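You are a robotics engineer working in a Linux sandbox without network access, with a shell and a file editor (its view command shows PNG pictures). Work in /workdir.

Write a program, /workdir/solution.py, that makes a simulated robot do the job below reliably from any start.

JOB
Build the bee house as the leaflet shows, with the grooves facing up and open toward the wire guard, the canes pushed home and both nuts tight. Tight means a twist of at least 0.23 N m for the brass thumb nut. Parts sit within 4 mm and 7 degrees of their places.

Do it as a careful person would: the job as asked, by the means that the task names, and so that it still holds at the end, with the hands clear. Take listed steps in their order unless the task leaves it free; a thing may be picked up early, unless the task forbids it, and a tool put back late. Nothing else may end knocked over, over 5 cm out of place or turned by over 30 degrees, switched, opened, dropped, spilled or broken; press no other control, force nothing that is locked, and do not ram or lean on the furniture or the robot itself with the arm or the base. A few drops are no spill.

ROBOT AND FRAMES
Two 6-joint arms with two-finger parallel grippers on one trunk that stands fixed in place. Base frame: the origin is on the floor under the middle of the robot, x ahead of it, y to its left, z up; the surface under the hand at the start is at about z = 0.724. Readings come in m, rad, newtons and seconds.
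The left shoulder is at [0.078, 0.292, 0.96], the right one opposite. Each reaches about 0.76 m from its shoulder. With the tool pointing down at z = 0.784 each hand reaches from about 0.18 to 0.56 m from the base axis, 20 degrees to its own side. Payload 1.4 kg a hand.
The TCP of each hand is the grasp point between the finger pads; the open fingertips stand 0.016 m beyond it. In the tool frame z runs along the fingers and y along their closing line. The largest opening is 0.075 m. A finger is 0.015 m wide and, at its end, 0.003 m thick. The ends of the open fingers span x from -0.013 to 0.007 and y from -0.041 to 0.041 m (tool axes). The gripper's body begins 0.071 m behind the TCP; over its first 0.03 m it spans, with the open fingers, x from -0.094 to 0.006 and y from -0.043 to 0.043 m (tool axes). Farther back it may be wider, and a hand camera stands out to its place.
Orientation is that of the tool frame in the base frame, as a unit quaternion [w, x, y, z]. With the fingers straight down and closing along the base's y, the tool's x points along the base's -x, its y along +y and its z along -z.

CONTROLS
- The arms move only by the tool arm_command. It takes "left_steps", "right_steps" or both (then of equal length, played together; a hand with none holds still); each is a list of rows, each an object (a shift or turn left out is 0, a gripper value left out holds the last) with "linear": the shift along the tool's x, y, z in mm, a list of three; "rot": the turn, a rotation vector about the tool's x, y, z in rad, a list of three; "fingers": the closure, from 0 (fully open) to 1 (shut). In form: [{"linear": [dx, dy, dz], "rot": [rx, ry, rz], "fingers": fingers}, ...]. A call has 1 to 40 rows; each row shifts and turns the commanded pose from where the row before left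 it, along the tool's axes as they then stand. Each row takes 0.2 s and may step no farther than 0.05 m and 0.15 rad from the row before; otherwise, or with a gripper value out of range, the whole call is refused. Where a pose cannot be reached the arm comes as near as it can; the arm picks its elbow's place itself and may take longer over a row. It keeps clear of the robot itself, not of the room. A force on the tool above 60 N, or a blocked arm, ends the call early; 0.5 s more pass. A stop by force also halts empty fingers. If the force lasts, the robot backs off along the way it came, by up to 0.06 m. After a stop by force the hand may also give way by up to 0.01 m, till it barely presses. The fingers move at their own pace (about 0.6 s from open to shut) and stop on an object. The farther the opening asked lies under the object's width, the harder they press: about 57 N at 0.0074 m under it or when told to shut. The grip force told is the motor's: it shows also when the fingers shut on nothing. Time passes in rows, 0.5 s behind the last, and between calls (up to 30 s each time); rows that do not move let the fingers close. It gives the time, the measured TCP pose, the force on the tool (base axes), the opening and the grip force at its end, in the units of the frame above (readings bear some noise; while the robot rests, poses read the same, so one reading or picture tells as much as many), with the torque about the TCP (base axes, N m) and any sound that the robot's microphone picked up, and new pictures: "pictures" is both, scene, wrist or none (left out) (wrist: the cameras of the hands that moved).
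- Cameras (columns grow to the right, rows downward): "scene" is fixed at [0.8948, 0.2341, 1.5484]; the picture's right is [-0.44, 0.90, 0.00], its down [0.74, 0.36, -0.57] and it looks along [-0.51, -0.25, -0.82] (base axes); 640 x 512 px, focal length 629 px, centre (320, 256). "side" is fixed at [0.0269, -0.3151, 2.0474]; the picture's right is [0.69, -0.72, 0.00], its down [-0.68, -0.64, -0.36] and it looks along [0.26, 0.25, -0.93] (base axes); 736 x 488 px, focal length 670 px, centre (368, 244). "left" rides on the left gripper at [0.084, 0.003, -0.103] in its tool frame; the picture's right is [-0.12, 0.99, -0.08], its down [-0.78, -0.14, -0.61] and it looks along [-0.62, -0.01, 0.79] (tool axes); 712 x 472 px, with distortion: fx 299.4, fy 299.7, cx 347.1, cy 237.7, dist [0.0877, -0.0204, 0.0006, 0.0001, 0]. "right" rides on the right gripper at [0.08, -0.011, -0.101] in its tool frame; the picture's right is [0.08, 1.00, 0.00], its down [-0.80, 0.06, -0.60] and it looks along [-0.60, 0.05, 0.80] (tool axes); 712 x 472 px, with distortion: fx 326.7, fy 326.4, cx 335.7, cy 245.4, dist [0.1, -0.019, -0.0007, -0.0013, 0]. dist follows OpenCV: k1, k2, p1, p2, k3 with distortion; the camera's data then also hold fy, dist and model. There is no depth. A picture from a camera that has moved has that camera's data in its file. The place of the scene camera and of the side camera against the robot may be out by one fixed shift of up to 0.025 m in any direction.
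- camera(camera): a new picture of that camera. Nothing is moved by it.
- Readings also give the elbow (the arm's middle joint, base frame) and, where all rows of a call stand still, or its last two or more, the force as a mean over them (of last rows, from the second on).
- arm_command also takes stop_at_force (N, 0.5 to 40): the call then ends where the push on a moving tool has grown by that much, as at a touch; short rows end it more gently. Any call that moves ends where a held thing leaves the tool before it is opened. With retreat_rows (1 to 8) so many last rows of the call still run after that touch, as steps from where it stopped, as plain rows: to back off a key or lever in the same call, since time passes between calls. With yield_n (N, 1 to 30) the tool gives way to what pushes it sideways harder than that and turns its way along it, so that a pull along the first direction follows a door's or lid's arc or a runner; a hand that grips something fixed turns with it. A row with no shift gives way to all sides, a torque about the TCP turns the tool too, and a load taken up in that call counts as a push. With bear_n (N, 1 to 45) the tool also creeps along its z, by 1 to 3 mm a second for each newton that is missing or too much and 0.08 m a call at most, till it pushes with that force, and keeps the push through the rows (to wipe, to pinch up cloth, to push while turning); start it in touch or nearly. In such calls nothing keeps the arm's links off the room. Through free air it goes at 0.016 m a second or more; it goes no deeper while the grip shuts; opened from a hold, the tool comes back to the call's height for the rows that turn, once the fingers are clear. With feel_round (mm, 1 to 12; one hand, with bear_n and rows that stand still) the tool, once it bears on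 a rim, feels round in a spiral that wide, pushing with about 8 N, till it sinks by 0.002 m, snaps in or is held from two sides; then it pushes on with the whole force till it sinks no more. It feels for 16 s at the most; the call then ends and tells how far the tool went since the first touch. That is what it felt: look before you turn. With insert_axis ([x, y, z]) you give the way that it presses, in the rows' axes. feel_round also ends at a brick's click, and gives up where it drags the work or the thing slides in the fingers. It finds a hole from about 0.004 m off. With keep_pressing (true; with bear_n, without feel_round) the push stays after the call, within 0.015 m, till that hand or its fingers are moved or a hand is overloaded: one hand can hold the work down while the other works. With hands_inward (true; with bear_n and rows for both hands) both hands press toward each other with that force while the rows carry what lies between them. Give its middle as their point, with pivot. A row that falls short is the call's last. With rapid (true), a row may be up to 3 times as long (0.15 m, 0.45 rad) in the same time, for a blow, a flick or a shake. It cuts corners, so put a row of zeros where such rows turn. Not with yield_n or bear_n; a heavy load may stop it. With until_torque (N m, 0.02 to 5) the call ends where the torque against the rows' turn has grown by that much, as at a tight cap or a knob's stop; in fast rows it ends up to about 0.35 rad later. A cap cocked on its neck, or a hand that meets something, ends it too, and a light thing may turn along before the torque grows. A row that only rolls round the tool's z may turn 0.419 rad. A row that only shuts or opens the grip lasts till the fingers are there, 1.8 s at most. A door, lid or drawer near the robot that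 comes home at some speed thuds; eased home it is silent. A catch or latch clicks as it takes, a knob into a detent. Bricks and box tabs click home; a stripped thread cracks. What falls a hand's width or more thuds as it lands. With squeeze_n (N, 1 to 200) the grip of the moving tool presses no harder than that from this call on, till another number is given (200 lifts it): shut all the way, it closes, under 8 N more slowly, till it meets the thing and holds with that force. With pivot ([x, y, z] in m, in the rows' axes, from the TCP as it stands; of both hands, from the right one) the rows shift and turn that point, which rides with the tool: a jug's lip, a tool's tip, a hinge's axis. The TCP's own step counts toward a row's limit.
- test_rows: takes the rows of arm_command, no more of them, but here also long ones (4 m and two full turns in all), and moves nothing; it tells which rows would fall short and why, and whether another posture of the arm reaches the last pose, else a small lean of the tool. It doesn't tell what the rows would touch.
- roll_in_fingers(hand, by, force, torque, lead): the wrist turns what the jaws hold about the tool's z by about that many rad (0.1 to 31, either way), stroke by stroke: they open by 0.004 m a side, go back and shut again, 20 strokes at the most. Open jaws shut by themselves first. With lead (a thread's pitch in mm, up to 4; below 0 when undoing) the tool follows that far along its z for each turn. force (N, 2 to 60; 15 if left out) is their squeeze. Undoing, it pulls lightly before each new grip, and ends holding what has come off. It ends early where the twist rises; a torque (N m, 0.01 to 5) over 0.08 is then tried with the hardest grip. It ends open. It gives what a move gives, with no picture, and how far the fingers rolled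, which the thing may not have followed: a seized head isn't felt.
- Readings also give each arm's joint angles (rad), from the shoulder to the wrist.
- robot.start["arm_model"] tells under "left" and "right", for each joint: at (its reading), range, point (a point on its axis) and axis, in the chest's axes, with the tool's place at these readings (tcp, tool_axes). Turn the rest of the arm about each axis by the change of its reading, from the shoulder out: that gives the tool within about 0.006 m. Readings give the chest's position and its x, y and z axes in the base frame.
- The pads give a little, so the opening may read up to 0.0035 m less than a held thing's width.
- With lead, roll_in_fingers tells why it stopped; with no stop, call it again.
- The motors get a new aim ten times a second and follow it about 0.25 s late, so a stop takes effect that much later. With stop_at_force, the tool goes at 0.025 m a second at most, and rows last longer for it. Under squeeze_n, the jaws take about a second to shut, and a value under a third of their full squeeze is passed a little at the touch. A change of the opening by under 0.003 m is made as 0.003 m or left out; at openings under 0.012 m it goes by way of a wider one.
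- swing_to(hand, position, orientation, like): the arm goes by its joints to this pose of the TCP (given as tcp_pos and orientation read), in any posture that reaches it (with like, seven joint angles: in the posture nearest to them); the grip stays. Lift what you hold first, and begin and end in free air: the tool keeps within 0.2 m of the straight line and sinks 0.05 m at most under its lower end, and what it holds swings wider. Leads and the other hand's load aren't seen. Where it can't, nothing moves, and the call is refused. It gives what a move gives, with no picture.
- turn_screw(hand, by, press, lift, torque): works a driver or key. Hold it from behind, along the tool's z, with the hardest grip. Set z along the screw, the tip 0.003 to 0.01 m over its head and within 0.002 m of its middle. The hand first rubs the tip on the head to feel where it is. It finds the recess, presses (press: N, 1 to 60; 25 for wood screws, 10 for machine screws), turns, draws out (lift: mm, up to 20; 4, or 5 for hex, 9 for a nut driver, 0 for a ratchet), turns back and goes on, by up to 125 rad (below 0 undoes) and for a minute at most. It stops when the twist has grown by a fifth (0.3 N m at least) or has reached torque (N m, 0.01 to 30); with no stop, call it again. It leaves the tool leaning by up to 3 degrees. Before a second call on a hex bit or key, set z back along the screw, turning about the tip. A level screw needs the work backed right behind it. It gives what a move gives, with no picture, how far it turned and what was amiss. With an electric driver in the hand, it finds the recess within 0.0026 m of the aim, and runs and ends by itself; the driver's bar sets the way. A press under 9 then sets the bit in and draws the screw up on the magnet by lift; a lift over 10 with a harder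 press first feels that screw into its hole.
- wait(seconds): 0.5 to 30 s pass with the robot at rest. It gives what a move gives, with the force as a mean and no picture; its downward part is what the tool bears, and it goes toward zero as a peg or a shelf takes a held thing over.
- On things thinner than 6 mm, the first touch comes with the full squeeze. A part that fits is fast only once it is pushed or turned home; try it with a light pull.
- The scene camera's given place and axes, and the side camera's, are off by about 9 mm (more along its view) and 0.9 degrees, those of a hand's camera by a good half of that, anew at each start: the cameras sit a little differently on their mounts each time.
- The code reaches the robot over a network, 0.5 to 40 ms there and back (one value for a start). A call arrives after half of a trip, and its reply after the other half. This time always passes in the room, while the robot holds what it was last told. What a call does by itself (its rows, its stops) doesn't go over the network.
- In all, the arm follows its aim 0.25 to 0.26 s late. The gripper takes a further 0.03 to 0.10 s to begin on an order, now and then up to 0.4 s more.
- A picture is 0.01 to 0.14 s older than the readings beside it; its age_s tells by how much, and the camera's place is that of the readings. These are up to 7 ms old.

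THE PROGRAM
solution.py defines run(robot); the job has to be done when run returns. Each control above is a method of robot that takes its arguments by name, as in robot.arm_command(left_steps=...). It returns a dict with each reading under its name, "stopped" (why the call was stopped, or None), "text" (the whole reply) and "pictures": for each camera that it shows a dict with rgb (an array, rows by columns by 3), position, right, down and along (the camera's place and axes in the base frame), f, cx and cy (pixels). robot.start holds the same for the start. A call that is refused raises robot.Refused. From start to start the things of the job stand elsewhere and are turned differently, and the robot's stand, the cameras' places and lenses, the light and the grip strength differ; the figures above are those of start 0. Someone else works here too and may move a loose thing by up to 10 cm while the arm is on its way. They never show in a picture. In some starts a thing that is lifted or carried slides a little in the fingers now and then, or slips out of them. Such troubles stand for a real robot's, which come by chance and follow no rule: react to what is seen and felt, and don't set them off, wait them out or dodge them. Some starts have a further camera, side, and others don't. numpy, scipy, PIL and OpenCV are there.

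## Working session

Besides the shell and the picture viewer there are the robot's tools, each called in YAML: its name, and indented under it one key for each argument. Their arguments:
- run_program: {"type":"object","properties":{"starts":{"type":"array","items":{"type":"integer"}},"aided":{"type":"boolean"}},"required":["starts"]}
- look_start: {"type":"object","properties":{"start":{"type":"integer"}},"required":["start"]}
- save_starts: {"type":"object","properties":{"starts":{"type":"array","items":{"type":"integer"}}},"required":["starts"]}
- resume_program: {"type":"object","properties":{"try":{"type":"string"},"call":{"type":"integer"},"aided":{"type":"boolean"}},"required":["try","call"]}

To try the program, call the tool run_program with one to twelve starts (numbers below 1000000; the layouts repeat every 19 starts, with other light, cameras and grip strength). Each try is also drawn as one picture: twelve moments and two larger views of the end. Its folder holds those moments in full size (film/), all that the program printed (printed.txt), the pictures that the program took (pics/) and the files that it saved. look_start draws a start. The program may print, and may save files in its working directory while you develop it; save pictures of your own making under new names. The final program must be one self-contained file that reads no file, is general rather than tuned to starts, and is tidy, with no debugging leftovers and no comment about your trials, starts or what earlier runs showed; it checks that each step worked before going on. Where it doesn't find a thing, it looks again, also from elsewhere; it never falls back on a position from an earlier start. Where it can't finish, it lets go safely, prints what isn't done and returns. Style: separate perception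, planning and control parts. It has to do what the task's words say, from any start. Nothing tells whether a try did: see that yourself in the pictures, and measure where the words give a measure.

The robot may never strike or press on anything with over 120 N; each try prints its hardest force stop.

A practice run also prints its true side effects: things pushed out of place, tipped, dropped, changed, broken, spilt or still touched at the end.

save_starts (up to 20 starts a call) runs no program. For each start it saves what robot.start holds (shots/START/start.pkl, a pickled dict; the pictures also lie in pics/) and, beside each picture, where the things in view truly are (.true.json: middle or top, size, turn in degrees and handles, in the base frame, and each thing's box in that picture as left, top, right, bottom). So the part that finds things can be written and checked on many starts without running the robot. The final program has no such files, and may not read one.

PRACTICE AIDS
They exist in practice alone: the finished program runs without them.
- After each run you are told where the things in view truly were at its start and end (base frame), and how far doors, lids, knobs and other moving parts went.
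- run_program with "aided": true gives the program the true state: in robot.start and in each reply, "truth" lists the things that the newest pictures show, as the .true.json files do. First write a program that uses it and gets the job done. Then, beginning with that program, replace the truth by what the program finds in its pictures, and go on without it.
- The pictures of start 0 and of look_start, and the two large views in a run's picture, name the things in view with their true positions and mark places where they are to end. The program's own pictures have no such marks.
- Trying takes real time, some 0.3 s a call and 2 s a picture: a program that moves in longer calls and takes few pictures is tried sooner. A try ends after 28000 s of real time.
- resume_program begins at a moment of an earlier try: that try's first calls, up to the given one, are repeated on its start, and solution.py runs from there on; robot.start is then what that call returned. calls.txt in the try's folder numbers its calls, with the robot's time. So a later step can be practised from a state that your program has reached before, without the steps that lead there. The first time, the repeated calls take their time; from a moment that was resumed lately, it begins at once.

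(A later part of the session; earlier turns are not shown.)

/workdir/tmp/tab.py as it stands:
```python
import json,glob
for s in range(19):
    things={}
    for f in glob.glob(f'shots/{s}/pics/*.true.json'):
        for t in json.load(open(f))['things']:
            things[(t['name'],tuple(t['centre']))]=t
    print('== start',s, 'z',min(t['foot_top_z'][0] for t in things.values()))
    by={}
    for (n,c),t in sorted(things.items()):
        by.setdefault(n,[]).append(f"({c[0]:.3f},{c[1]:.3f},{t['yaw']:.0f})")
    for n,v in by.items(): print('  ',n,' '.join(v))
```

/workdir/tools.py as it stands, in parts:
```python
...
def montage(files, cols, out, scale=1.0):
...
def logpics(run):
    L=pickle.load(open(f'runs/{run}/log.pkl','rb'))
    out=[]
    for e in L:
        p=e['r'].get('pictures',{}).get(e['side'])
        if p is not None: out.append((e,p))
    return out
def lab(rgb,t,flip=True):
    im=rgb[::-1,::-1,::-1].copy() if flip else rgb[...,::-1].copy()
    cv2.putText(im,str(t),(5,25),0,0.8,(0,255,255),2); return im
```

save_starts:
  starts: [19,20,21,22,23,24,25,26,27,28,29,30,31,32,33,34,35,36,37,38]

```text
shots/19: start.pkl, pics/000_scene.true.json, pics/000_right.true.json, pics/000_left.true.json, pics/000_side.true.json
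shots/20: start.pkl, pics/000_scene.true.json, pics/000_right.true.json, pics/000_left.true.json, pics/000_side.true.json
shots/21: start.pkl, pics/000_scene.true.json, pics/000_right.true.json, pics/000_left.true.json, pics/000_side.true.json
shots/22: start.pkl, pics/000_scene.true.json, pics/000_right.true.json, pics/000_left.true.json, pics/000_side.true.json
shots/23: start.pkl, pics/000_scene.true.json, pics/000_right.true.json, pics/000_left.true.json, pics/000_side.true.json
shots/24: start.pkl, pics/000_scene.true.json, pics/000_right.true.json, pics/000_left.true.json, pics/000_side.true.json
shots/25: start.pkl, pics/000_scene.true.json, pics/000_right.true.json, pics/000_left.true.json, pics/000_side.true.json
shots/26: start.pkl, pics/000_scene.true.json, pics/000_right.true.json, pics/000_left.true.json, pics/000_side.true.json
shots/27: start.pkl, pics/000_scene.true.json, pics/000_right.true.json, pics/000_left.true.json, pics/000_side.true.json
shots/28: start.pkl, pics/000_scene.true.json, pics/000_right.true.json, pics/000_left.true.json, pics/000_side.true.json
shots/29: start.pkl, pics/000_scene.true.json, pics/000_right.true.json, pics/000_left.true.json, pics/000_side.true.json
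shots/30: start.pkl, pics/000_scene.true.json, pics/000_right.true.json, pics/000_left.true.json, pics/000_side.true.json
shots/31: start.pkl, pics/000_scene.true.json, pics/000_right.true.json, pics/000_left.true.json, pics/000_side.true.json
shots/32: start.pkl, pics/000_scene.true.json, pics/000_right.true.json, pics/000_left.true.json, pics/000_side.true.json
shots/33: start.pkl, pics/000_scene.true.json, pics/000_right.true.json, pics/000_left.true.json, pics/000_side.true.json
shots/34: start.pkl, pics/000_scene.true.json, pics/000_right.true.json, pics/000_left.true.json, pics/000_side.true.json
shots/35: start.pkl, pics/000_scene.true.json, pics/000_right.true.json, pics/000_left.true.json, pics/000_side.true.json
shots/36: start.pkl, pics/000_scene.true.json, pics/000_right.true.json, pics/000_left.true.json, pics/000_side.true.json
shots/37: start.pkl, pics/000_scene.true.json, pics/000_right.true.json, pics/000_left.true.json, pics/000_side.true.json
shots/38: start.pkl, pics/000_scene.true.json, pics/000_right.true.json, pics/000_left.true.json, pics/000_side.true.json
```

```bash
cd /workdir; sed -i 's/range(19)/[0,19,38,1,20,4,23,6,25]/' tmp/tab.py; python3 tmp/tab.py; ./py -c "
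from tools import *
import os
print([s for s in range(39) if not os.path.exists(f'shots/{s}/pics/000_side.png')])
montage([f'shots/{s}/pics/000_scene.png' for s in range(19,39)],5,'tmp/a.png',0.62)
P=logpics('006_start0')
ims=[lab(p['rgb'],round(e['r']['right_width'],4)) for i,(e,p) in enumerate(P)]
montage([ims[i] for i in (0,2,4,5,6,7)],3,'tmp/b.png',0.9)
"
```

```text
== start 0 z 0.724
   bamboo cane (0.528,0.256,-93) (0.530,0.288,-93) (0.532,0.321,-93) (0.534,0.351,-93)
   bee house floor (0.500,-0.059,-98)
   cane block (0.321,-0.112,90) (0.325,0.085,-110)
   dark nest tray (0.293,-0.372,-112) (0.315,-0.006,48) (0.363,0.223,82)
   long wall (0.491,-0.280,-3)
   pale nest tray (0.289,-0.282,76) (0.316,0.156,76) (0.327,-0.199,-89)
   short wall (0.493,-0.252,-3) (0.496,-0.196,-3)
== start 19 z 0.724
   bamboo cane (0.528,0.256,-93) (0.530,0.288,-93) (0.532,0.321,-93) (0.534,0.351,-93)
   bee house floor (0.500,-0.059,-98)
   cane block (0.321,-0.112,90) (0.325,0.085,-110)
   dark nest tray (0.293,-0.372,-112) (0.315,-0.006,48) (0.363,0.223,82)
   long wall (0.491,-0.280,-3)
   pale nest tray (0.289,-0.282,76) (0.316,0.156,76) (0.327,-0.199,-89)
   short wall (0.493,-0.252,-3) (0.496,-0.196,-3)
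== start 38 z 0.724
   bamboo cane (0.528,0.255,-93) (0.530,0.287,-93) (0.532,0.321,-93) (0.534,0.351,-93)
   bee house floor (0.500,-0.059,-98)
   cane block (0.321,-0.112,90) (0.325,0.085,-110)
   dark nest tray (0.292,-0.373,-112) (0.315,-0.006,48) (0.363,0.223,82)
   long wall (0.491,-0.281,-3)
   pale nest tray (0.289,-0.282,76) (0.316,0.156,76) (0.326,-0.199,-89)
   short wall (0.493,-0.253,-3) (0.496,-0.197,-3)
== start 1 z 0.714
   bamboo cane (0.611,0.267,-104) (0.618,0.298,-104) (0.629,0.330,-104) (0.634,0.360,-104)
   bee house floor (0.513,-0.057,-103)
   cane block (0.329,0.079,-79) (0.337,-0.040,-131)
   dark nest tray (0.265,-0.349,132) (0.291,-0.161,73) (0.367,0.158,89)
   long wall (0.491,-0.199,-14)
   pale nest tray (0.297,-0.239,82) (0.394,0.234,86) (0.431,0.320,-122)
   short wall (0.484,-0.226,-14) (0.498,-0.172,-14)
== start 20 z 0.714
   bamboo cane (0.611,0.267,-104) (0.618,0.298,-104) (0.629,0.330,-104) (0.634,0.361,-104)
   bee house floor (0.513,-0.057,-103)
   cane block (0.329,0.079,-79) (0.337,-0.040,-131)
   dark nest tray (0.265,-0.349,132) (0.291,-0.161,73) (0.367,0.158,89)
   long wall (0.491,-0.199,-14)
   pale nest tray (0.297,-0.239,82) (0.394,0.234,86) (0.431,0.320,-122)
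   short wall (0.484,-0.226,-14) (0.498,-0.172,-14)
== start 4 z 0.722
   bamboo cane (0.588,0.208,-103) (0.597,0.139,-104) (0.599,0.171,-103) (0.614,0.233,-103)
   bee house floor (0.515,-0.153,69)
   cane block (0.384,0.022,79) (0.384,0.117,78)
   dark nest tray (0.225,-0.514,1) (0.311,-0.271,-76) (0.343,-0.080,90)
   long wall (0.465,-0.382,-13)
   pale nest tray (0.278,-0.396,12) (0.332,-0.164,64) (0.407,0.264,124)
   short wall (0.471,-0.355,-13) (0.484,-0.300,-13)
== start 23 z 0.722
   bamboo cane (0.588,0.208,-103) (0.597,0.139,-104) (0.600,0.171,-103) (0.614,0.233,-103)
   bee house floor (0.515,-0.153,69)
   cane block (0.384,0.022,79) (0.384,0.117,78)
   dark nest tray (0.225,-0.514,1) (0.311,-0.271,-76) (0.342,-0.080,90)
   long wall (0.465,-0.382,-13)
   pale nest tray (0.278,-0.396,12) (0.332,-0.164,64) (0.407,0.264,124)
   short wall (0.471,-0.355,-13) (0.484,-0.301,-13)
== start 6 z 0.715
   bamboo cane (0.465,0.451,-82) (0.470,0.421,-82) (0.475,0.388,-82) (0.490,0.359,-82)
   bee house floor (0.522,0.023,-71)
   cane block (0.325,0.183,106) (0.632,0.351,-178)
   dark nest tray (0.330,0.343,105) (0.355,0.044,24) (0.359,-0.260,-91)
   long wall (0.552,-0.176,-172)
   pale nest tray (0.334,-0.137,-100) (0.371,-0.380,69) (0.373,-0.062,-86)
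   short wall (0.540,-0.093,8) (0.548,-0.149,8)
== start 25 z 0.715
   bamboo cane (0.466,0.451,-82) (0.470,0.421,-82) (0.475,0.387,-82) (0.490,0.358,-82)
   bee house floor (0.522,0.023,-71)
   cane block (0.325,0.183,106) (0.632,0.351,-178)
   dark nest tray (0.330,0.343,105) (0.356,0.044,24) (0.359,-0.260,-91)
   long wall (0.552,-0.177,-172)
   pale nest tray (0.334,-0.137,-100) (0.371,-0.380,68) (0.373,-0.062,-86)
   short wall (0.540,-0.093,8) (0.548,-0.149,8)
[]
```

View /workdir/tmp/a.png

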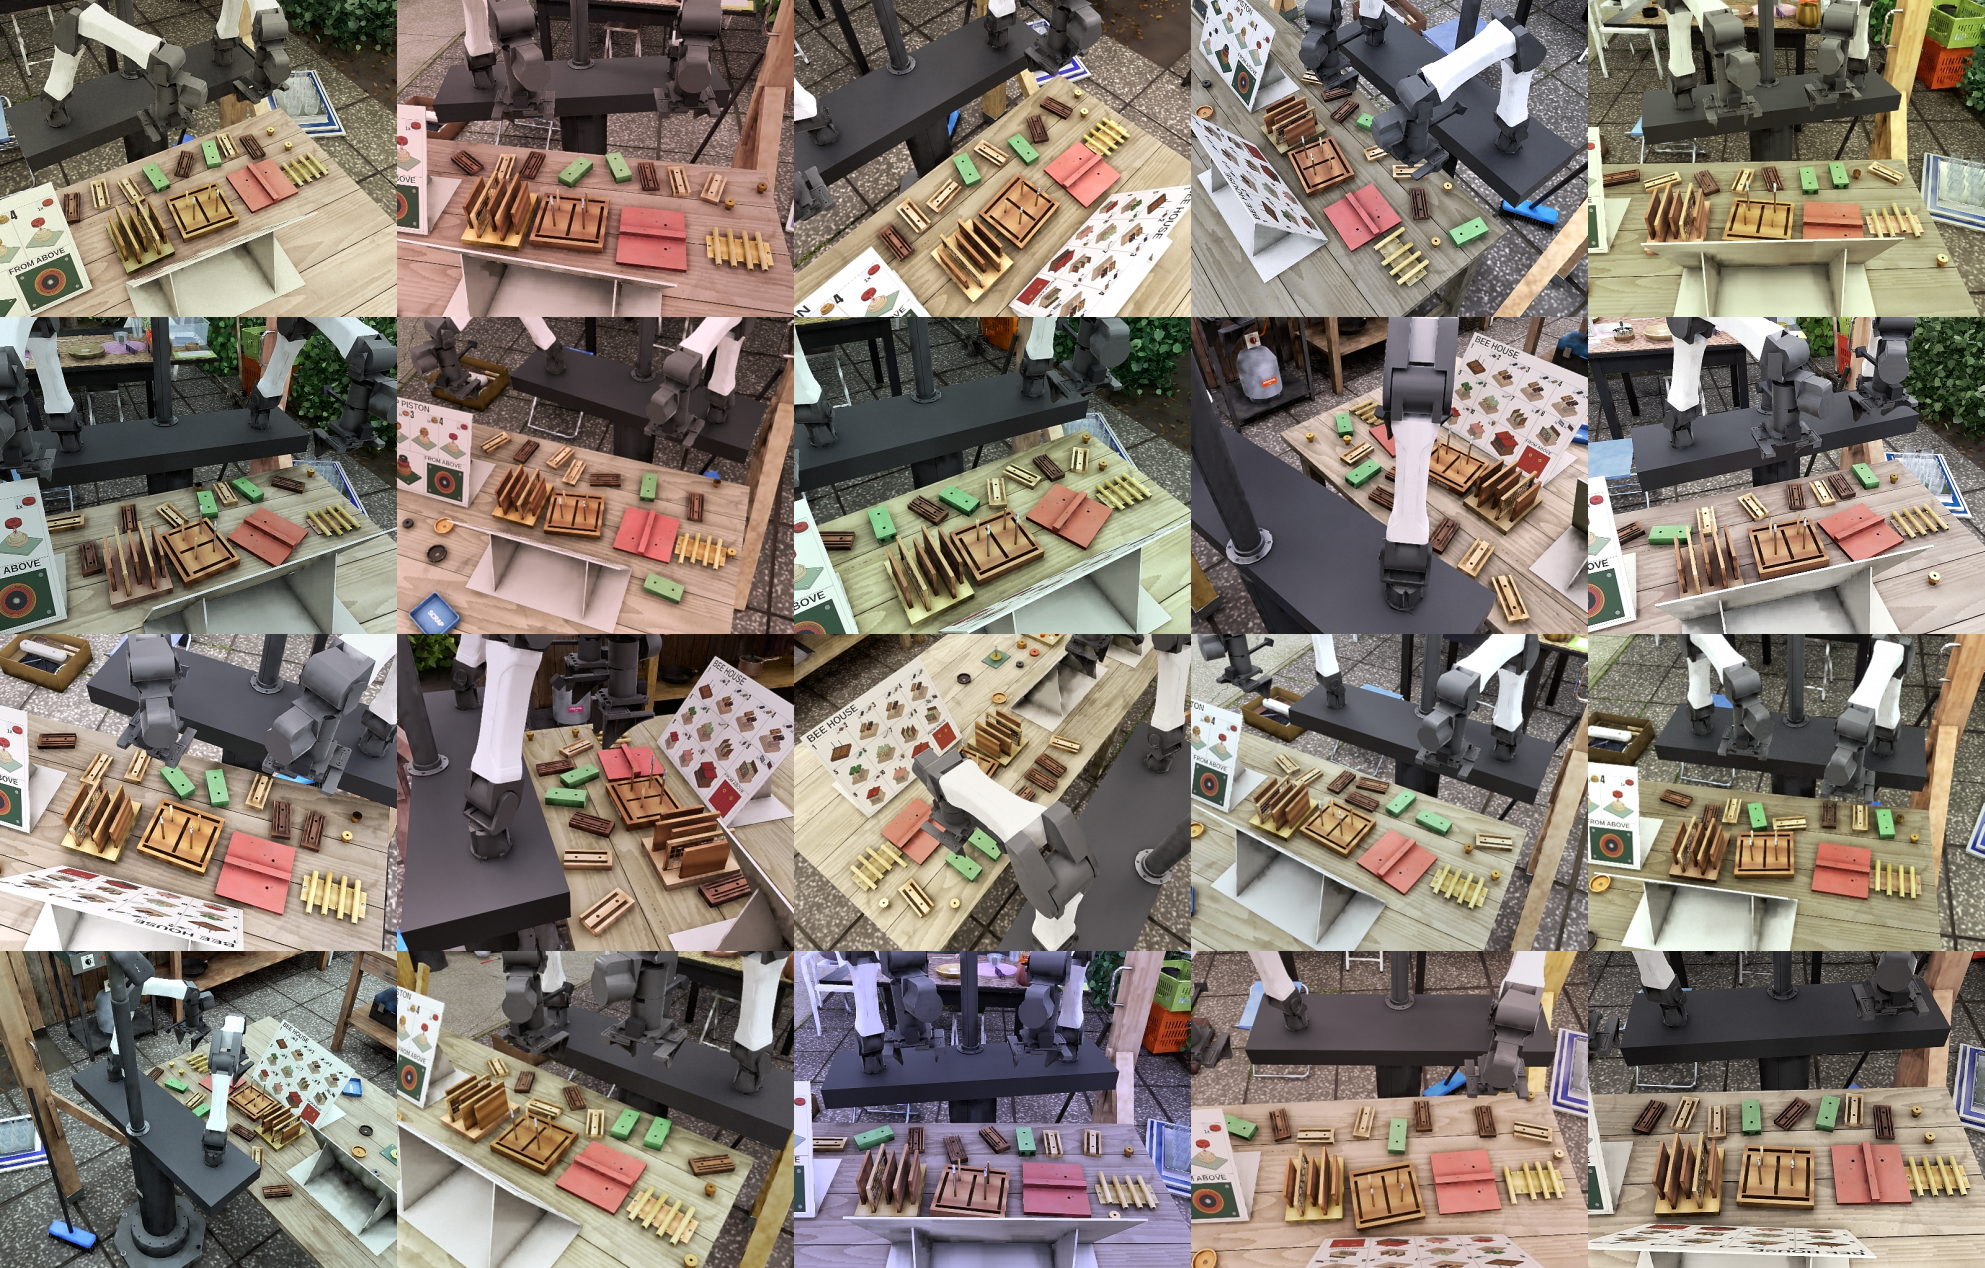

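View /workdir/tmp/b.png

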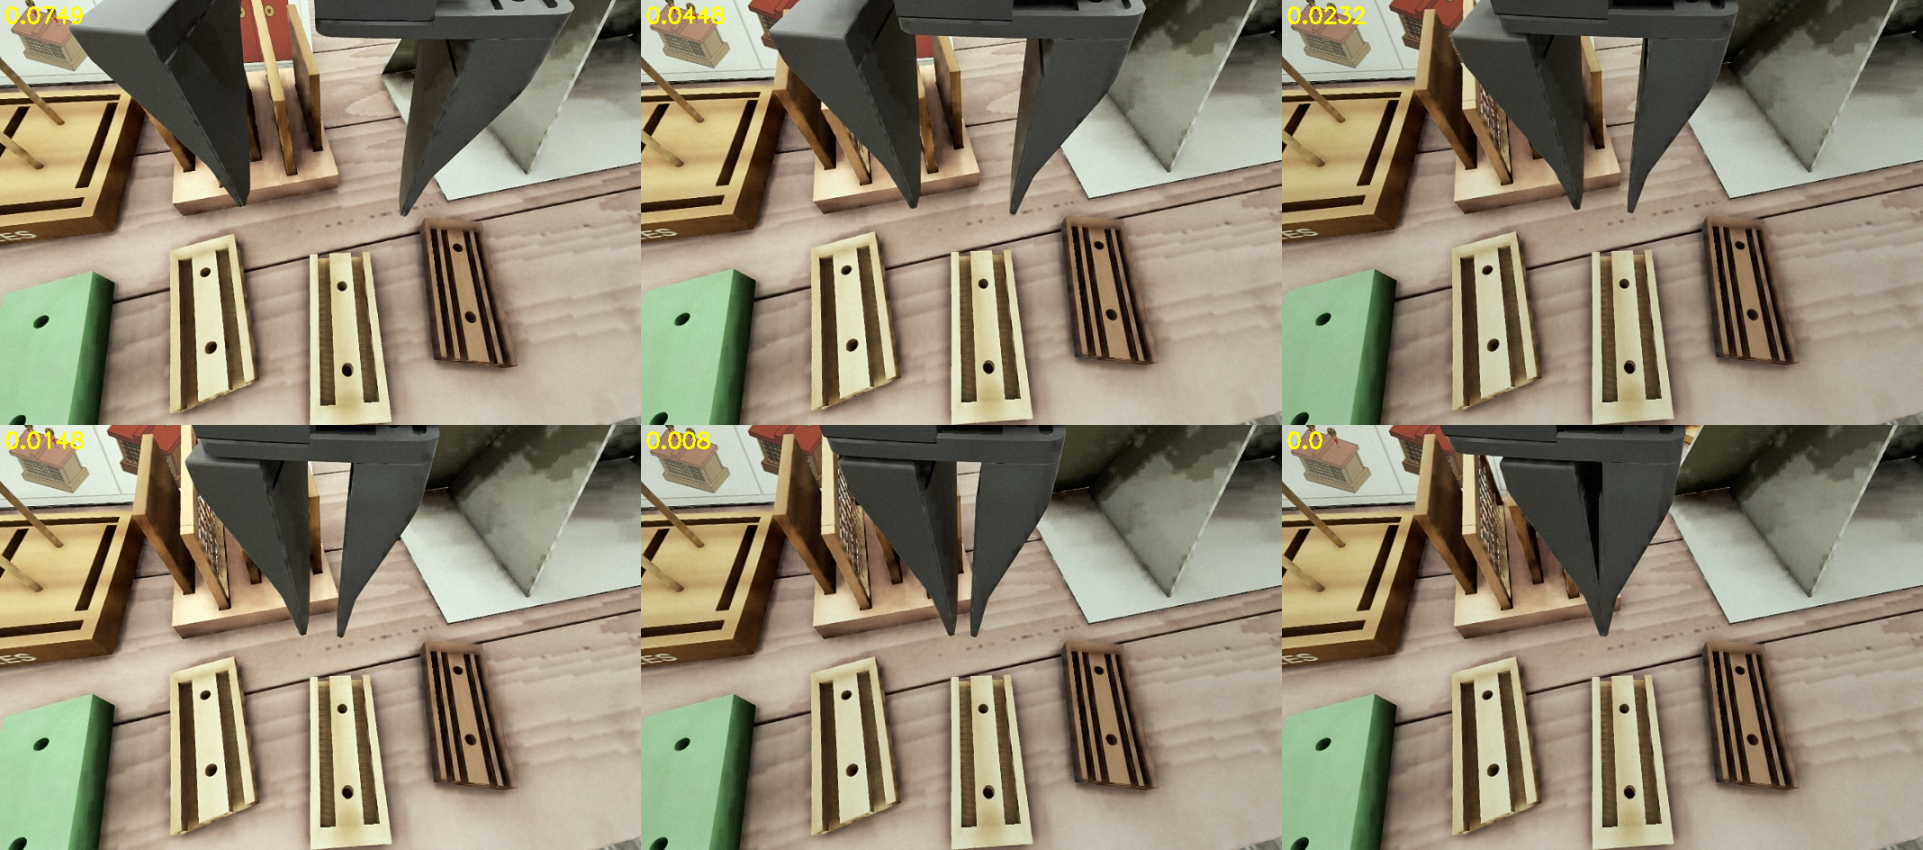

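```bash
cd /workdir; ls; ls dev tmp runs; cat dev/base.py; cat tools.py
```

```text
anchor.py
dev
fitkin.py
pics
py
runs
sfm.py
shots
solution.py
start0
tmp
tools.py
dev:
base.py
e1.py

runs:
002_start1
003_start0
004_start0
005_start0
006_start0

tmp:
a.png
b.png
c.png
kin0.py
kin_005_start0.pkl
o.py
o2.py
sfm_005_start0.pkl
t.py
tab.py
true_005_start0.pkl
import numpy as np, cv2, pickle, time, os
from scipy.spatial.transform import Rotation as Rot
np.set_printoptions(precision=4,suppress=True,linewidth=200)

DOWN=np.diag([-1.0,1.0,-1.0])
def Rz(a): c,s=np.cos(a),np.sin(a); return np.array([[c,-s,0],[s,c,0],[0,0,1.]])
def Ry(a): c,s=np.cos(a),np.sin(a); return np.array([[c,0,s],[0,1.,0],[-s,0,c]])
def Rx(a): c,s=np.cos(a),np.sin(a); return np.array([[1.,0,0],[0,c,-s],[0,s,c]])
def q2R(q): return Rot.from_quat([q[1],q[2],q[3],q[0]]).as_matrix()
def R2q(R):
    q=Rot.from_matrix(R).as_quat(); return [float(q[3]),float(q[0]),float(q[1]),float(q[2])]
def tool(yaw=0,tilt=0,lean=0): return Rz(np.radians(yaw))@Rx(np.radians(lean))@Ry(-np.radians(tilt))@DOWN
SG={'left':-1,'right':1}
LO=np.array([-2.58309,-1.53589,0.03491,-1.53589,0.03491,-2.05949]);HI=np.array([3.01942,2.05949,3.05433,1.53589,3.10669,2.05949])
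E0=np.array([[0,0,1.],[0,1,0],[-1,0,0]])
def fk(side,q):
    s=SG[side]
    R=Rz(s*q[0]);p=np.array([0.06,-0.3*s,0.96])+R@[0.02,0,0]
    R=R@Ry(q[1]);p=p+R@[0,0,0.264]
    R=R@Ry(q[2]-np.pi/2);p=p+R@[0.245,0,0.06]
    R=R@Ry(q[3]);p=p+R@[0.074,0,0]
    R=R@Rz(-s*(q[4]-np.pi/2))@Rx(s*q[5])
    return p+R@[0.1663,0,-0.044],R@E0
def ik(side,p,R):
    s=SG[side]
    a=R[:,2];W=p-0.1663*a-0.044*R[:,0]-[0.06,-0.3*s,0.96]
    az=np.arctan2(W[1],W[0]);Z=Rz(az);al=Z.T@a;Wl=Z.T@W
    psi=np.arcsin(np.clip(al[1],-1,1));phi=np.arctan2(-al[2],al[0])
    r=Wl[0]-0.02-0.074*np.cos(phi);z=Wl[2]+0.074*np.sin(phi)
    l1=0.264;l2=np.hypot(.245,.06);d=np.hypot(r,z)
    c=(d*d-l1*l1-l2*l2)/(2*l1*l2)
    if abs(c)>1: return None
    e=np.arccos(c);q2=np.arctan2(r,z)-np.arctan2(l2*np.sin(e),l1+l2*np.cos(e))
    q3=e+np.arctan2(.06,.245)
    M=(Z@Ry(phi)@Rz(psi)).T@R@E0.T
    return np.array([s*az,q2,q3,phi-q2-q3+np.pi/2,np.pi/2-s*psi,s*np.arctan2(M[2,1],M[1,1])])
def ok(side,p,R,m=0.03):
    q=ik(side,np.array(p,float),R)
    return q is not None and (q>LO+m).all() and (q<HI-m).all() and q[2]>0.45
LOG=[]
class Arm:
    def __init__(s,robot,side):
        s.robot=robot; s.side=side
        s.read(robot.start); s.cp=s.p.copy(); s.cR=s.R.copy()
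    def read(s,r):
        s.last=r
        s.p=np.array(r[s.side+'_tcp_pos']); s.R=q2R(r[s.side+'_orientation']); s.q=np.delete(r[s.side+'_joint angles'],2)
    def rows(s,p,R,step=0.04,turn=0.14):
        rv=Rot.from_matrix(s.cR.T@R).as_rotvec()
        n=int(max(1,np.ceil(np.linalg.norm(p-s.cp)/step),np.ceil(np.linalg.norm(rv)/turn)))
        out=[];Rk=s.cR
        for k in range(n):
            out.append({'linear':list(map(float,1000*Rk.T@(p-s.cp)/n)),'rot':list(map(float,rv/n))})
            Rk=Rk@Rot.from_rotvec(rv/n).as_matrix()
        return out
    def move(s,p,R,fingers=None,step=0.04,tag='',quiet=False,**kw):
        p=np.array(p,float)
        if not ok(s.side,p,R):
            print('unreachable',s.side,p,ik(s.side,p,R)); return None
        rows=s.rows(p,R,step)
        if fingers is not None: rows[0]['fingers']=fingers
        r=s.robot.arm_command(**{s.side+'_steps':rows},**kw)
        s.cp=p;s.cR=R;s.read(r)
        LOG.append(dict(side=s.side,cp=p,cR=R,r={k:v for k,v in r.items() if k!='text'},tag=tag))
        if not quiet: print(s.side,tag,'cmd',p.round(4),'err mm',((s.p-p)*1000).round(1),'dq mrad',((ik(s.side,s.p,s.R)-ik(s.side,p,R))*1000).round(1),'F',r[s.side+'_force'],r['stopped'])
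        return r
def dump(): pickle.dump(LOG,open('log.pkl','wb'))
import cv2, numpy as np, glob, json, pickle
def montage(files, cols, out, scale=1.0):
    ims=[cv2.imread(f) if isinstance(f,str) else f for f in files]
    ims=[cv2.resize(i,None,fx=scale,fy=scale,interpolation=cv2.INTER_AREA if scale<1 else cv2.INTER_CUBIC) for i in ims]
    h=max(i.shape[0] for i in ims); w=max(i.shape[1] for i in ims)
    rows=(len(ims)+cols-1)//cols
    M=np.zeros((rows*h,cols*w,3),np.uint8)
    for k,i in enumerate(ims):
        M[k//cols*h:k//cols*h+i.shape[0],k%cols*w:k%cols*w+i.shape[1]]=i
    cv2.imwrite(out,M)
def loadpic(f):
    d=json.load(open(f.replace('.png','.json')))
    for k in ('position','right','down','along','dist'):
        if k in d: d[k]=np.array(d[k],float)
    d['rgb']=cv2.imread(f)[...,::-1].copy()
    return d
def Kof(d): return np.array([[d['f'],0,d['cx']],[0,d.get('fy',d['f']),d['cy']],[0,0,1]])
def rays(d,uv):
    uv=np.array(uv,float).reshape(-1,1,2)
    n=cv2.undistortPointsIter(uv,Kof(d),d.get('dist',np.zeros(5)),None,None,(3,30,1e-9)).reshape(-1,2)
    v=n[:,:1]*d['right']+n[:,1:]*d['down']+d['along']
    return v/np.linalg.norm(v,axis=1)[:,None]
def proj(d,P):
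    P=np.array(P,float).reshape(-1,3)-d['position']
    C=np.stack([P@d['right'],P@d['down'],P@d['along']],1)
    return cv2.projectPoints(C,np.zeros(3),np.zeros(3),Kof(d),d.get('dist',np.zeros(5)))[0].reshape(-1,2)
def tri(os,vs):
    A=sum(np.eye(3)-np.outer(v,v) for v in vs); b=sum((np.eye(3)-np.outer(v,v))@o for o,v in zip(os,vs))
    return np.linalg.solve(A,b)
def logpics(run):
    L=pickle.load(open(f'runs/{run}/log.pkl','rb'))
    out=[]
    for e in L:
        p=e['r'].get('pictures',{}).get(e['side'])
        if p is not None: out.append((e,p))
    return out
def lab(rgb,t,flip=True):
    im=rgb[::-1,::-1,::-1].copy() if flip else rgb[...,::-1].copy()
    cv2.putText(im,str(t),(5,25),0,0.8,(0,255,255),2); return im
```

View /workdir/start0/pics/000_scene.png

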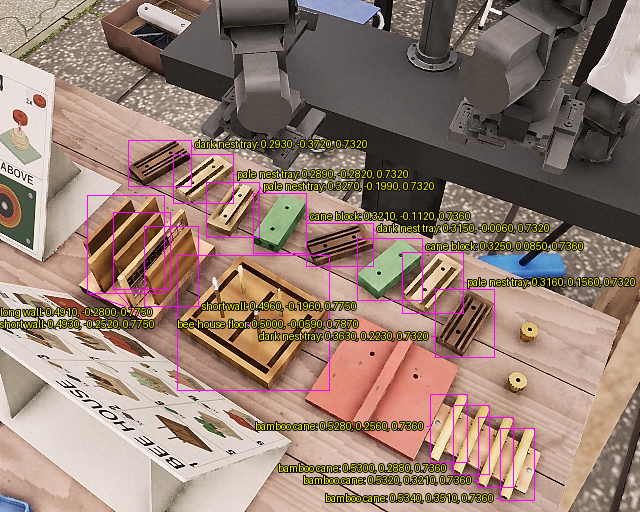

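View /workdir/start0/pics/000_side.png

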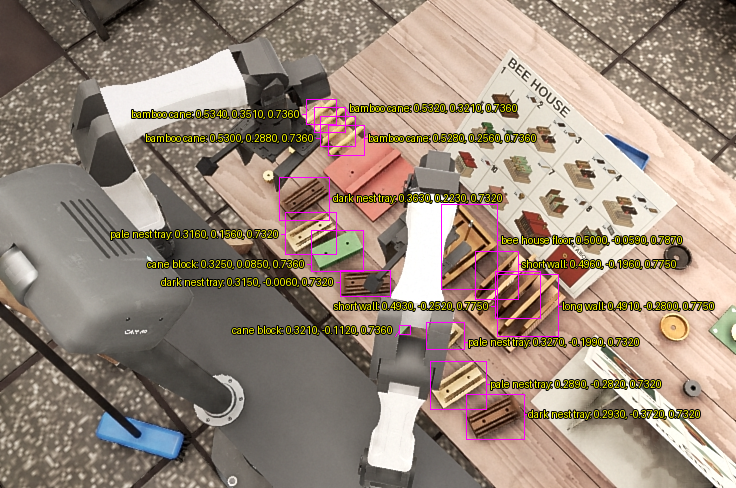

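```bash
cd /workdir; cat anchor.py; cat sfm.py | head -80; cat fitkin.py; cat tmp/o.py
```

```text
import sys
from sfm import *
from scipy.optimize import least_squares
exec(open('dev/base.py').read())
def truth(s):
    things={}
    for f in glob.glob(f'shots/{s}/pics/*.true.json'):
        for t in json.load(open(f))['things']: things[(t['name'],tuple(t['centre']))]=t
    return list(things.values())
def setpose(p,T,R):
    p=dict(p);p['position']=T;p['right'],p['down'],p['along']=R.T;return p
def ortho(p,c,yaw,w,h,res=0.00025,ax=None):
    u,v=np.meshgrid((np.arange(int(w/res))+.5)*res-w/2,(np.arange(int(h/res))+.5)*res-h/2)
    R=Rz(np.radians(yaw)) if ax is None else ax
    X=c+u[...,None]*R[:,0]-v[...,None]*R[:,1]
    uv=proj(p,X).reshape(u.shape+(2,)).astype(np.float32)
    return cv2.remap(p['rgb'][...,::-1],uv,None,cv2.INTER_CUBIC)
def holes(p):
    g=cv2.cvtColor(p['rgb'],cv2.COLOR_RGB2GRAY).astype(np.float32)
    bg=cv2.morphologyEx(g,cv2.MORPH_CLOSE,cv2.getStructuringElement(cv2.MORPH_ELLIPSE,(25,25)))
    cs,_=cv2.findContours((g<0.55*bg).astype(np.uint8),cv2.RETR_LIST,cv2.CHAIN_APPROX_NONE);o=[]
    for c in cs:
        if 15<len(c)<120:
            e=cv2.fitEllipse(c);a=cv2.contourArea(c)
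            if abs(a/(np.pi/4*e[1][0]*e[1][1]+1e-9)-1)<0.1 and e[1][0]>0.35*e[1][1]: o.append(e[0])
    return np.array(o).reshape(-1,2)
if __name__=='__main__':
    run=sys.argv[1];st=int(run.split('start')[1])
    P=logpics(run);S=pickle.load(open(f'tmp/sfm_{run}.pkl','rb'));x=pickle.load(open(f'tmp/kin_{run}.pkl','rb'))
    W=Rot.from_rotvec(x[:3]).as_matrix()
    T=S['T']@W.T*(1+x[6])+x[3:6];X=S['X']@W.T*(1+x[6])+x[3:6];R=W@S['R']
    pics=[setpose(p,T[i],R[i]) for i,(e,p) in enumerate(P)]
    H=[holes(p) for p in pics]
    A=[];B=[]
    for t in truth(st):
        if 'tray' not in t['name'] and 'block' not in t['name']: continue
        hs=[]
        for sg in (-1,1):
            h=np.array(t['centre'])+Rz(np.radians(t['yaw']))@[0,sg*0.025,t['size'][2]/2]
            for tol in (0.016,0.008,0.003,0.0015):
                os_,vs=[],[]
                for i,p in enumerate(pics):
                    if S['cnt'][i]<45 or not len(H[i]): continue
                    v=rays(p,H[i]);d=np.linalg.norm(np.cross(v,h-T[i]),axis=1)
                    if d.min()<tol: os_.append(T[i]);vs.append(v[d.argmin()])
                if len(vs)<3: break
                h=tri(os_,vs)
            else: hs.append(h)
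        if len(hs)==2:
            print(t['name'],t['centre'],t['yaw'],np.mean(hs,0),np.linalg.norm(hs[0]-hs[1]),hs[0][2]-hs[1][2]);A.append(np.mean(hs,0));B.append(np.array(t['centre'])+[0,0,t['size'][2]/2]);z0=t['foot_top_z'][0]
    A=np.array(A);B=np.array(B)
    m=(np.abs(X[:,2]-z0)<0.008)&(X[:,0]>0.2)&(X[:,0]<0.9)
    def f(y):
        W=Rot.from_rotvec(y[:3]).as_matrix();g=lambda Z:Z@W.T*(1+y[6])+y[3:6]
        return np.r_[y[6]*1e4,(g(A)-B).ravel()/0.0005,(g(X[m])[:,2]-z0)/0.0005]
    y=least_squares(f,np.zeros(7),loss='cauchy').x;print(y,(f(y)[1:A.size+1]*.5).reshape(-1,3).round(1),np.median(np.abs(f(y)[A.size:]))*.5)
    W=Rot.from_rotvec(y[:3]).as_matrix();T=T@W.T*(1+y[6])+y[3:6];R=W@R
    pickle.dump([dict(setpose(p,T[i],R[i]),cnt=S['cnt'][i],e=e,read=p) for i,(e,p) in enumerate(P)],open(f'tmp/true_{run}.pkl','wb'))
    for i,(e,p) in enumerate(P):
        if S['cnt'][i]<45: continue
        sd=e['side'];r=e['r'];tp=np.array(r[sd+'_tcp_pos']);dR=R[i]@camR(p).T
        print(i,sd[0],np.delete(r[sd+'_joint angles'],2),'tcp err',((T[i]+dR@(tp-p['position'])-tp)*1000).round(1),'rot',np.degrees(Rot.from_matrix(dR).as_rotvec()).round(1))
import sys
from tools import *
from scipy.spatial.transform import Rotation as Rot
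import scipy.sparse as sp, scipy.sparse.linalg as spl
np.set_printoptions(precision=4,suppress=True,linewidth=200)
def camR(p):
    R=np.stack([p['right'],p['down'],p['along']],1); U,_,V=np.linalg.svd(R); return U@V
def norm(p,uv):
    return cv2.undistortPointsIter(np.array(uv,float).reshape(-1,1,2),Kof(p),p['dist'],None,None,(3,30,1e-9)).reshape(-1,2)
def skew(v):
    S=np.zeros(v.shape[:-1]+(3,3));S[...,0,1]=-v[...,2];S[...,0,2]=v[...,1];S[...,1,0]=v[...,2];S[...,1,2]=-v[...,0];S[...,2,0]=-v[...,1];S[...,2,1]=v[...,0];return S
def sfm(run):
    P=logpics(run); n=len(P)
    sift=cv2.SIFT_create(contrastThreshold=0.015,enable_precise_upscale=True)
    masks={}
    for side in ('left','right'):
        g=[cv2.cvtColor(p['rgb'],cv2.COLOR_RGB2GRAY) for e,p in P if e['side']==side]
        if g: masks[side]=cv2.erode((np.percentile(g,80,axis=0)>100).astype(np.uint8),np.ones((11,11)))
    F=[]
    for e,p in P:
        k,d=sift.detectAndCompute(cv2.cvtColor(p['rgb'],cv2.COLOR_RGB2GRAY),masks[e['side']])
        d=np.sqrt(d/d.sum(1,keepdims=True))
        F.append((norm(p,[x.pt for x in k]),d))
    Rs=np.array([camR(p) for e,p in P]);Ts=np.array([p['position'] for e,p in P])
    parent={}
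    def find(a):
        while parent.setdefault(a,a)!=a: a=parent[a]
        return a
    for i in range(n):
        for j in range(i):
            if np.linalg.norm(Ts[i]-Ts[j])>0.3 or Rs[i][:,2]@Rs[j][:,2]<0.55: continue
            S=F[i][1]@F[j][1].T
            b=S.argmax(1);s1=S[np.arange(len(b)),b];back=S.argmax(0);S[np.arange(len(b)),b]=0;s2=S.max(1)
            a=np.nonzero((np.sqrt(np.maximum(2-2*s1,0))<0.75*np.sqrt(2-2*s2))&(back[b]==np.arange(len(b))))[0];b=b[a]
            if len(a)<20: continue
            va=np.c_[F[i][0][a],np.ones(len(a))]@Rs[i].T;vb=np.c_[F[j][0][b],np.ones(len(a))]@Rs[j].T
            t=Ts[i]-Ts[j];nn=np.cross(t,va);nn/=np.linalg.norm(nn,axis=1)[:,None]
            g=np.abs((nn*vb).sum(1))<(0.08 if P[i][0]['side']==P[j][0]['side'] else 0.2)
            a=a[g];b=b[g]
            if len(a)<20: continue
            E,inl=cv2.findEssentialMat(F[i][0][a],F[j][0][b],np.eye(3),cv2.USAC_MAGSAC,0.999,0.8/320)
            if inl is None or inl.sum()<18: continue
            for x,y in zip(a[inl[:,0]>0],b[inl[:,0]>0]): parent[find((i,x))]=find((j,y))
    T={}
    for a in list(parent): T.setdefault(find(a),[]).append(a)
    tr=[t for t in T.values() if len(t)>=3 and len(set(i for i,_ in t))==len(t)]
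    X=[];ci=[];pi=[];ob=[]
    for t in tr:
        vs=[Rs[i]@np.r_[F[i][0][k],1] for i,k in t];vs=[v/np.linalg.norm(v) for v in vs]
        x=tri([Ts[i] for i,k in t],vs)
        d=[(x-Ts[i])@v for (i,k),v in zip(t,vs)]
        if min(d)<0.05 or max(d)>3: continue
        if max(np.linalg.norm(x-Ts[i]-dd*v)/dd for (i,k),v,dd in zip(t,vs,d))>0.12: continue
        for i,k in t: ci.append(i);pi.append(len(X));ob.append(F[i][0][k])
        X.append(x)
    X=np.array(X);ci=np.array(ci);pi=np.array(pi);ob=np.array(ob);print(len(X),len(ob))
    R0=Rs.copy();T0=Ts.copy();X0=X.copy()
    for it,c in enumerate([20,10,10,5,5,3,3,2,2,1,1,1,.7,.7,.5,.5,.5,.5,.5,.5,.5,.5]):
        C=np.einsum('nji,nj->ni',Rs[ci],X[pi]-Ts[ci]);z=np.maximum(C[:,2],0.02)
        r=320*(C[:,:2]/z[:,None]-ob);e=np.linalg.norm(r,axis=1);w=1/np.sqrt(1+(e/c)**2)/0.3
        D=np.zeros((len(z),2,3));D[:,0,0]=D[:,1,1]=1/z;D[:,:,2]=-C[:,:2]/z[:,None]**2;D*=320*w[:,None,None]
        JX=D@Rs[ci].transpose(0,2,1);Jr=D@skew(C)
        m=len(z);rows=np.repeat(np.arange(2*m),9);cols=np.repeat(np.c_[ci[:,None]*6+np.arange(6),6*n+pi[:,None]*3+np.arange(3)],2,axis=0).ravel()
        J=sp.csr_matrix((np.concatenate([-JX,Jr,JX],2).ravel(),(rows,cols)),shape=(2*m,6*n+3*len(X)))
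        pw=np.r_[np.tile([1/.02**2]*3+[1/.1**2]*3,n),np.full(3*len(X),1/.1**2)]
        pr=np.r_[np.c_[Ts-T0,Rot.from_matrix(R0.transpose(0,2,1)@Rs).as_rotvec()].ravel(),np.zeros(3*len(X))]
        H=(J.T@J+sp.diags(pw)).tocsr();g=J.T@(r*w[:,None]).ravel()+pw*pr
        A=H[:6*n,:6*n].toarray();B=H[:6*n,6*n:];Db=H[6*n:,6*n:].tobsr((3,3));Di=sp.bsr_matrix((np.linalg.inv(Db.data),Db.indices,Db.indptr))
        S=A-(B@Di@B.T).toarray();dc=-np.linalg.solve(S,g[:6*n]-B@(Di@g[6*n:]));dx=-Di@(g[6*n:]+B.T@dc)
        dc=dc.reshape(n,6);Ts=Ts+dc[:,:3];Rs=Rs@Rot.from_rotvec(dc[:,3:]).as_matrix();X=X+dx.reshape(-1,3)
    print('median px',np.median(e),(e<1).mean());cnt=np.bincount(ci,e<1,n).astype(int);print(cnt)
    good=np.bincount(pi,e>1)==0
    pickle.dump(dict(R=Rs,T=Ts,X=X[good],cnt=cnt,cov=np.linalg.inv(S),S=S,Xall=X,ci=ci,pi=pi,ob=ob,e=e),open(f'tmp/sfm_{run}.pkl','wb'))
if __name__=='__main__':
    for r in sys.argv[1:]: sfm(r)
import sys
from sfm import *
from scipy.optimize import least_squares
exec(open('dev/base.py').read())
run=sys.argv[1]
P=logpics(run);S=pickle.load(open(f'tmp/sfm_{run}.pkl','rb'))
def frames(side,q):
    s=SG[side];o=[];a=[]
    p=np.array([0.06,-0.3*s,0.96]);o.append(p);a.append(np.array([0,0,s*1.]))
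    R=Rz(s*q[0]);p=p+R@[0.02,0,0];o.append(p);a.append(R[:,1])
    R=R@Ry(q[1]);p=p+R@[0,0,0.264];o.append(p);a.append(R[:,1])
    R=R@Ry(q[2]-np.pi/2);p=p+R@[0.245,0,0.06];o.append(p);a.append(R[:,1])
    R=R@Ry(q[3]);p=p+R@[0.074,0,0];o.append(p);a.append(-s*R[:,2])
    R=R@Rz(-s*(q[4]-np.pi/2));o.append(p);a.append(s*R[:,0]);R=R@Rx(s*q[5])
    return np.array(o),np.array(a),R
def grav(side,q):
    o,a,R=frames(side,q)
    ms=[(1,1.47,(o[1]+o[2])/2),(2,0.98,(o[2]+o[3])/2),(3,0.47,(o[3]+o[4])/2+0*o[0]),(4,0.4,o[4]+R@[0.02,0,0]),(5,0.6,o[4]+R@[0.07,0,-0.005])]
    return np.array([sum(a[j]@np.cross(c-o[j],[0,0,-9.81*m]) for k,m,c in ms if k>=j) for j in range(6)])
D=[]
prev={}
for i,(e,p) in enumerate(P):
    sd=e['side'];r=e['r'];tp=np.array(r[sd+'_tcp_pos']);tR=q2R(r[sd+'_orientation'])
    q=ik(sd,tp,tR);qr=np.delete(r[sd+'_joint angles'],2)
    d=dict(i=i,side=sd,q=q,qr=qr,qc=ik(sd,e['cp'],e['cR']),g=grav(sd,q),mt=tR.T@(p['position']-tp),mR=tR.T@camR(p),dirn=np.sign(q-prev.get(sd,q)))
    prev[sd]=q
    if S['cnt'][i]>45: D.append(d)
M={sd:(np.mean([d['mt'] for d in D if d['side']==sd],0),Rot.from_matrix([d['mR'] for d in D if d['side']==sd]).mean().as_matrix()) for sd in SG}
for sd in SG: print(sd,'mount spread',np.std([d['mt'] for d in D if d['side']==sd],0)*1000,M[sd][0])
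def res(x,use):
    out=[];W=Rot.from_rotvec(x[:3]).as_matrix()
    for d in D:
        y=x[7:].reshape(2,-1)[int(d['side']=='right')]
        dq=y[:6]+use[0]*y[12:18]*d['g']+use[1]*y[18:24]*d['dirn']+use[2]*(y[24:30]*np.sin(d['q'])+y[30:36]*np.cos(d['q']))+use[3]*y[36:42]*np.tanh(d['g']/0.03)
        p,R=fk(d['side'],d['q']+dq);mt,mR=M[d['side']]
        c=p+R@(mt+y[6:9]);cR=R@mR@Rot.from_rotvec(y[9:12]).as_matrix()
        out.append(np.r_[(W@S['T'][d['i']]*(1+x[6])+x[3:6]-c)*1000,Rot.from_matrix(W@S['R'][d['i']]@cR.T).as_rotvec()*200])
    return np.array(out)
sig=np.r_[[.1]*7,np.tile([.03]*6+[.004]*3+[.007]*3+[.01]*6+[.005]*6+[.01]*12+[.005]*6,2)]
for use in [(0,0,0,0),(1,0,0,0),(1,1,0,0),(1,0,0,1),(1,1,1,1)]:
    s=least_squares(lambda x:np.r_[res(x,use).ravel(),0.4*x/sig],np.zeros(len(sig)),loss='soft_l1',x_scale=sig)
    r=res(s.x,use);print('==',use,'rms',np.sqrt((r**2).mean(0)).round(2),'med',np.median(np.abs(r),0).round(2));print(s.x[:7])
    for y in s.x[7:].reshape(2,-1): print((y.reshape(-1,6)*1000).round(1)[np.abs(y.reshape(-1,6)).max(1)>1e-5])
    if use==(1,1,0,0): pickle.dump(s.x,open(f'tmp/kin_{run}.pkl','wb'))
for d,x in zip(D,r): print(d['i'],S['cnt'][d['i']],x.round(1),d['g'].round(2))
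from anchor import *
P=pickle.load(open('tmp/true_005_start0.pkl','rb'))
def grid(im,w,h,res,step=0.01):
    im=im.copy()
    for k in range(-20,21):
        x=int(round((k*step+w/2)/res));y=int(round((h/2-k*step)/res))
        if 0<=x<im.shape[1]: cv2.line(im,(x,0),(x,12),(255,0,0),1);cv2.putText(im,str(int(k*step*1000)),(x-8,24),0,0.35,(255,0,0),1)
        if 0<=y<im.shape[0]: cv2.line(im,(0,y),(12,y),(255,0,0),1);cv2.putText(im,str(int(k*step*1000)),(14,y+4),0,0.35,(255,0,0),1)
    return im
if __name__=='__main__':
  ims=[]
  for z in (0.744,0.748):
    o=[ortho(P[i],np.array([0.5,-0.059,z]),-98,0.2,0.2,0.00025) for i in (20,21,22,13,14,76,77,16,17,0,1)]
    ims.append(grid(np.median(o,0).astype(np.uint8),.2,.2,.00025))
  montage(ims,2,'tmp/a.png')
```

```bash
cd /workdir; cat > tmp/m.py <<'E'
from tools import *
import sys
L=logpics('005_start0')
ids=[int(a) for a in sys.argv[3:]]
montage([lab(L[i][1]['rgb'],i) for i in ids],int(sys.argv[1]),'tmp/a.png',float(sys.argv[2]))
E
./py tmp/m.py 8 0.33 $(seq 0 78)
```

```text
(no output)
```

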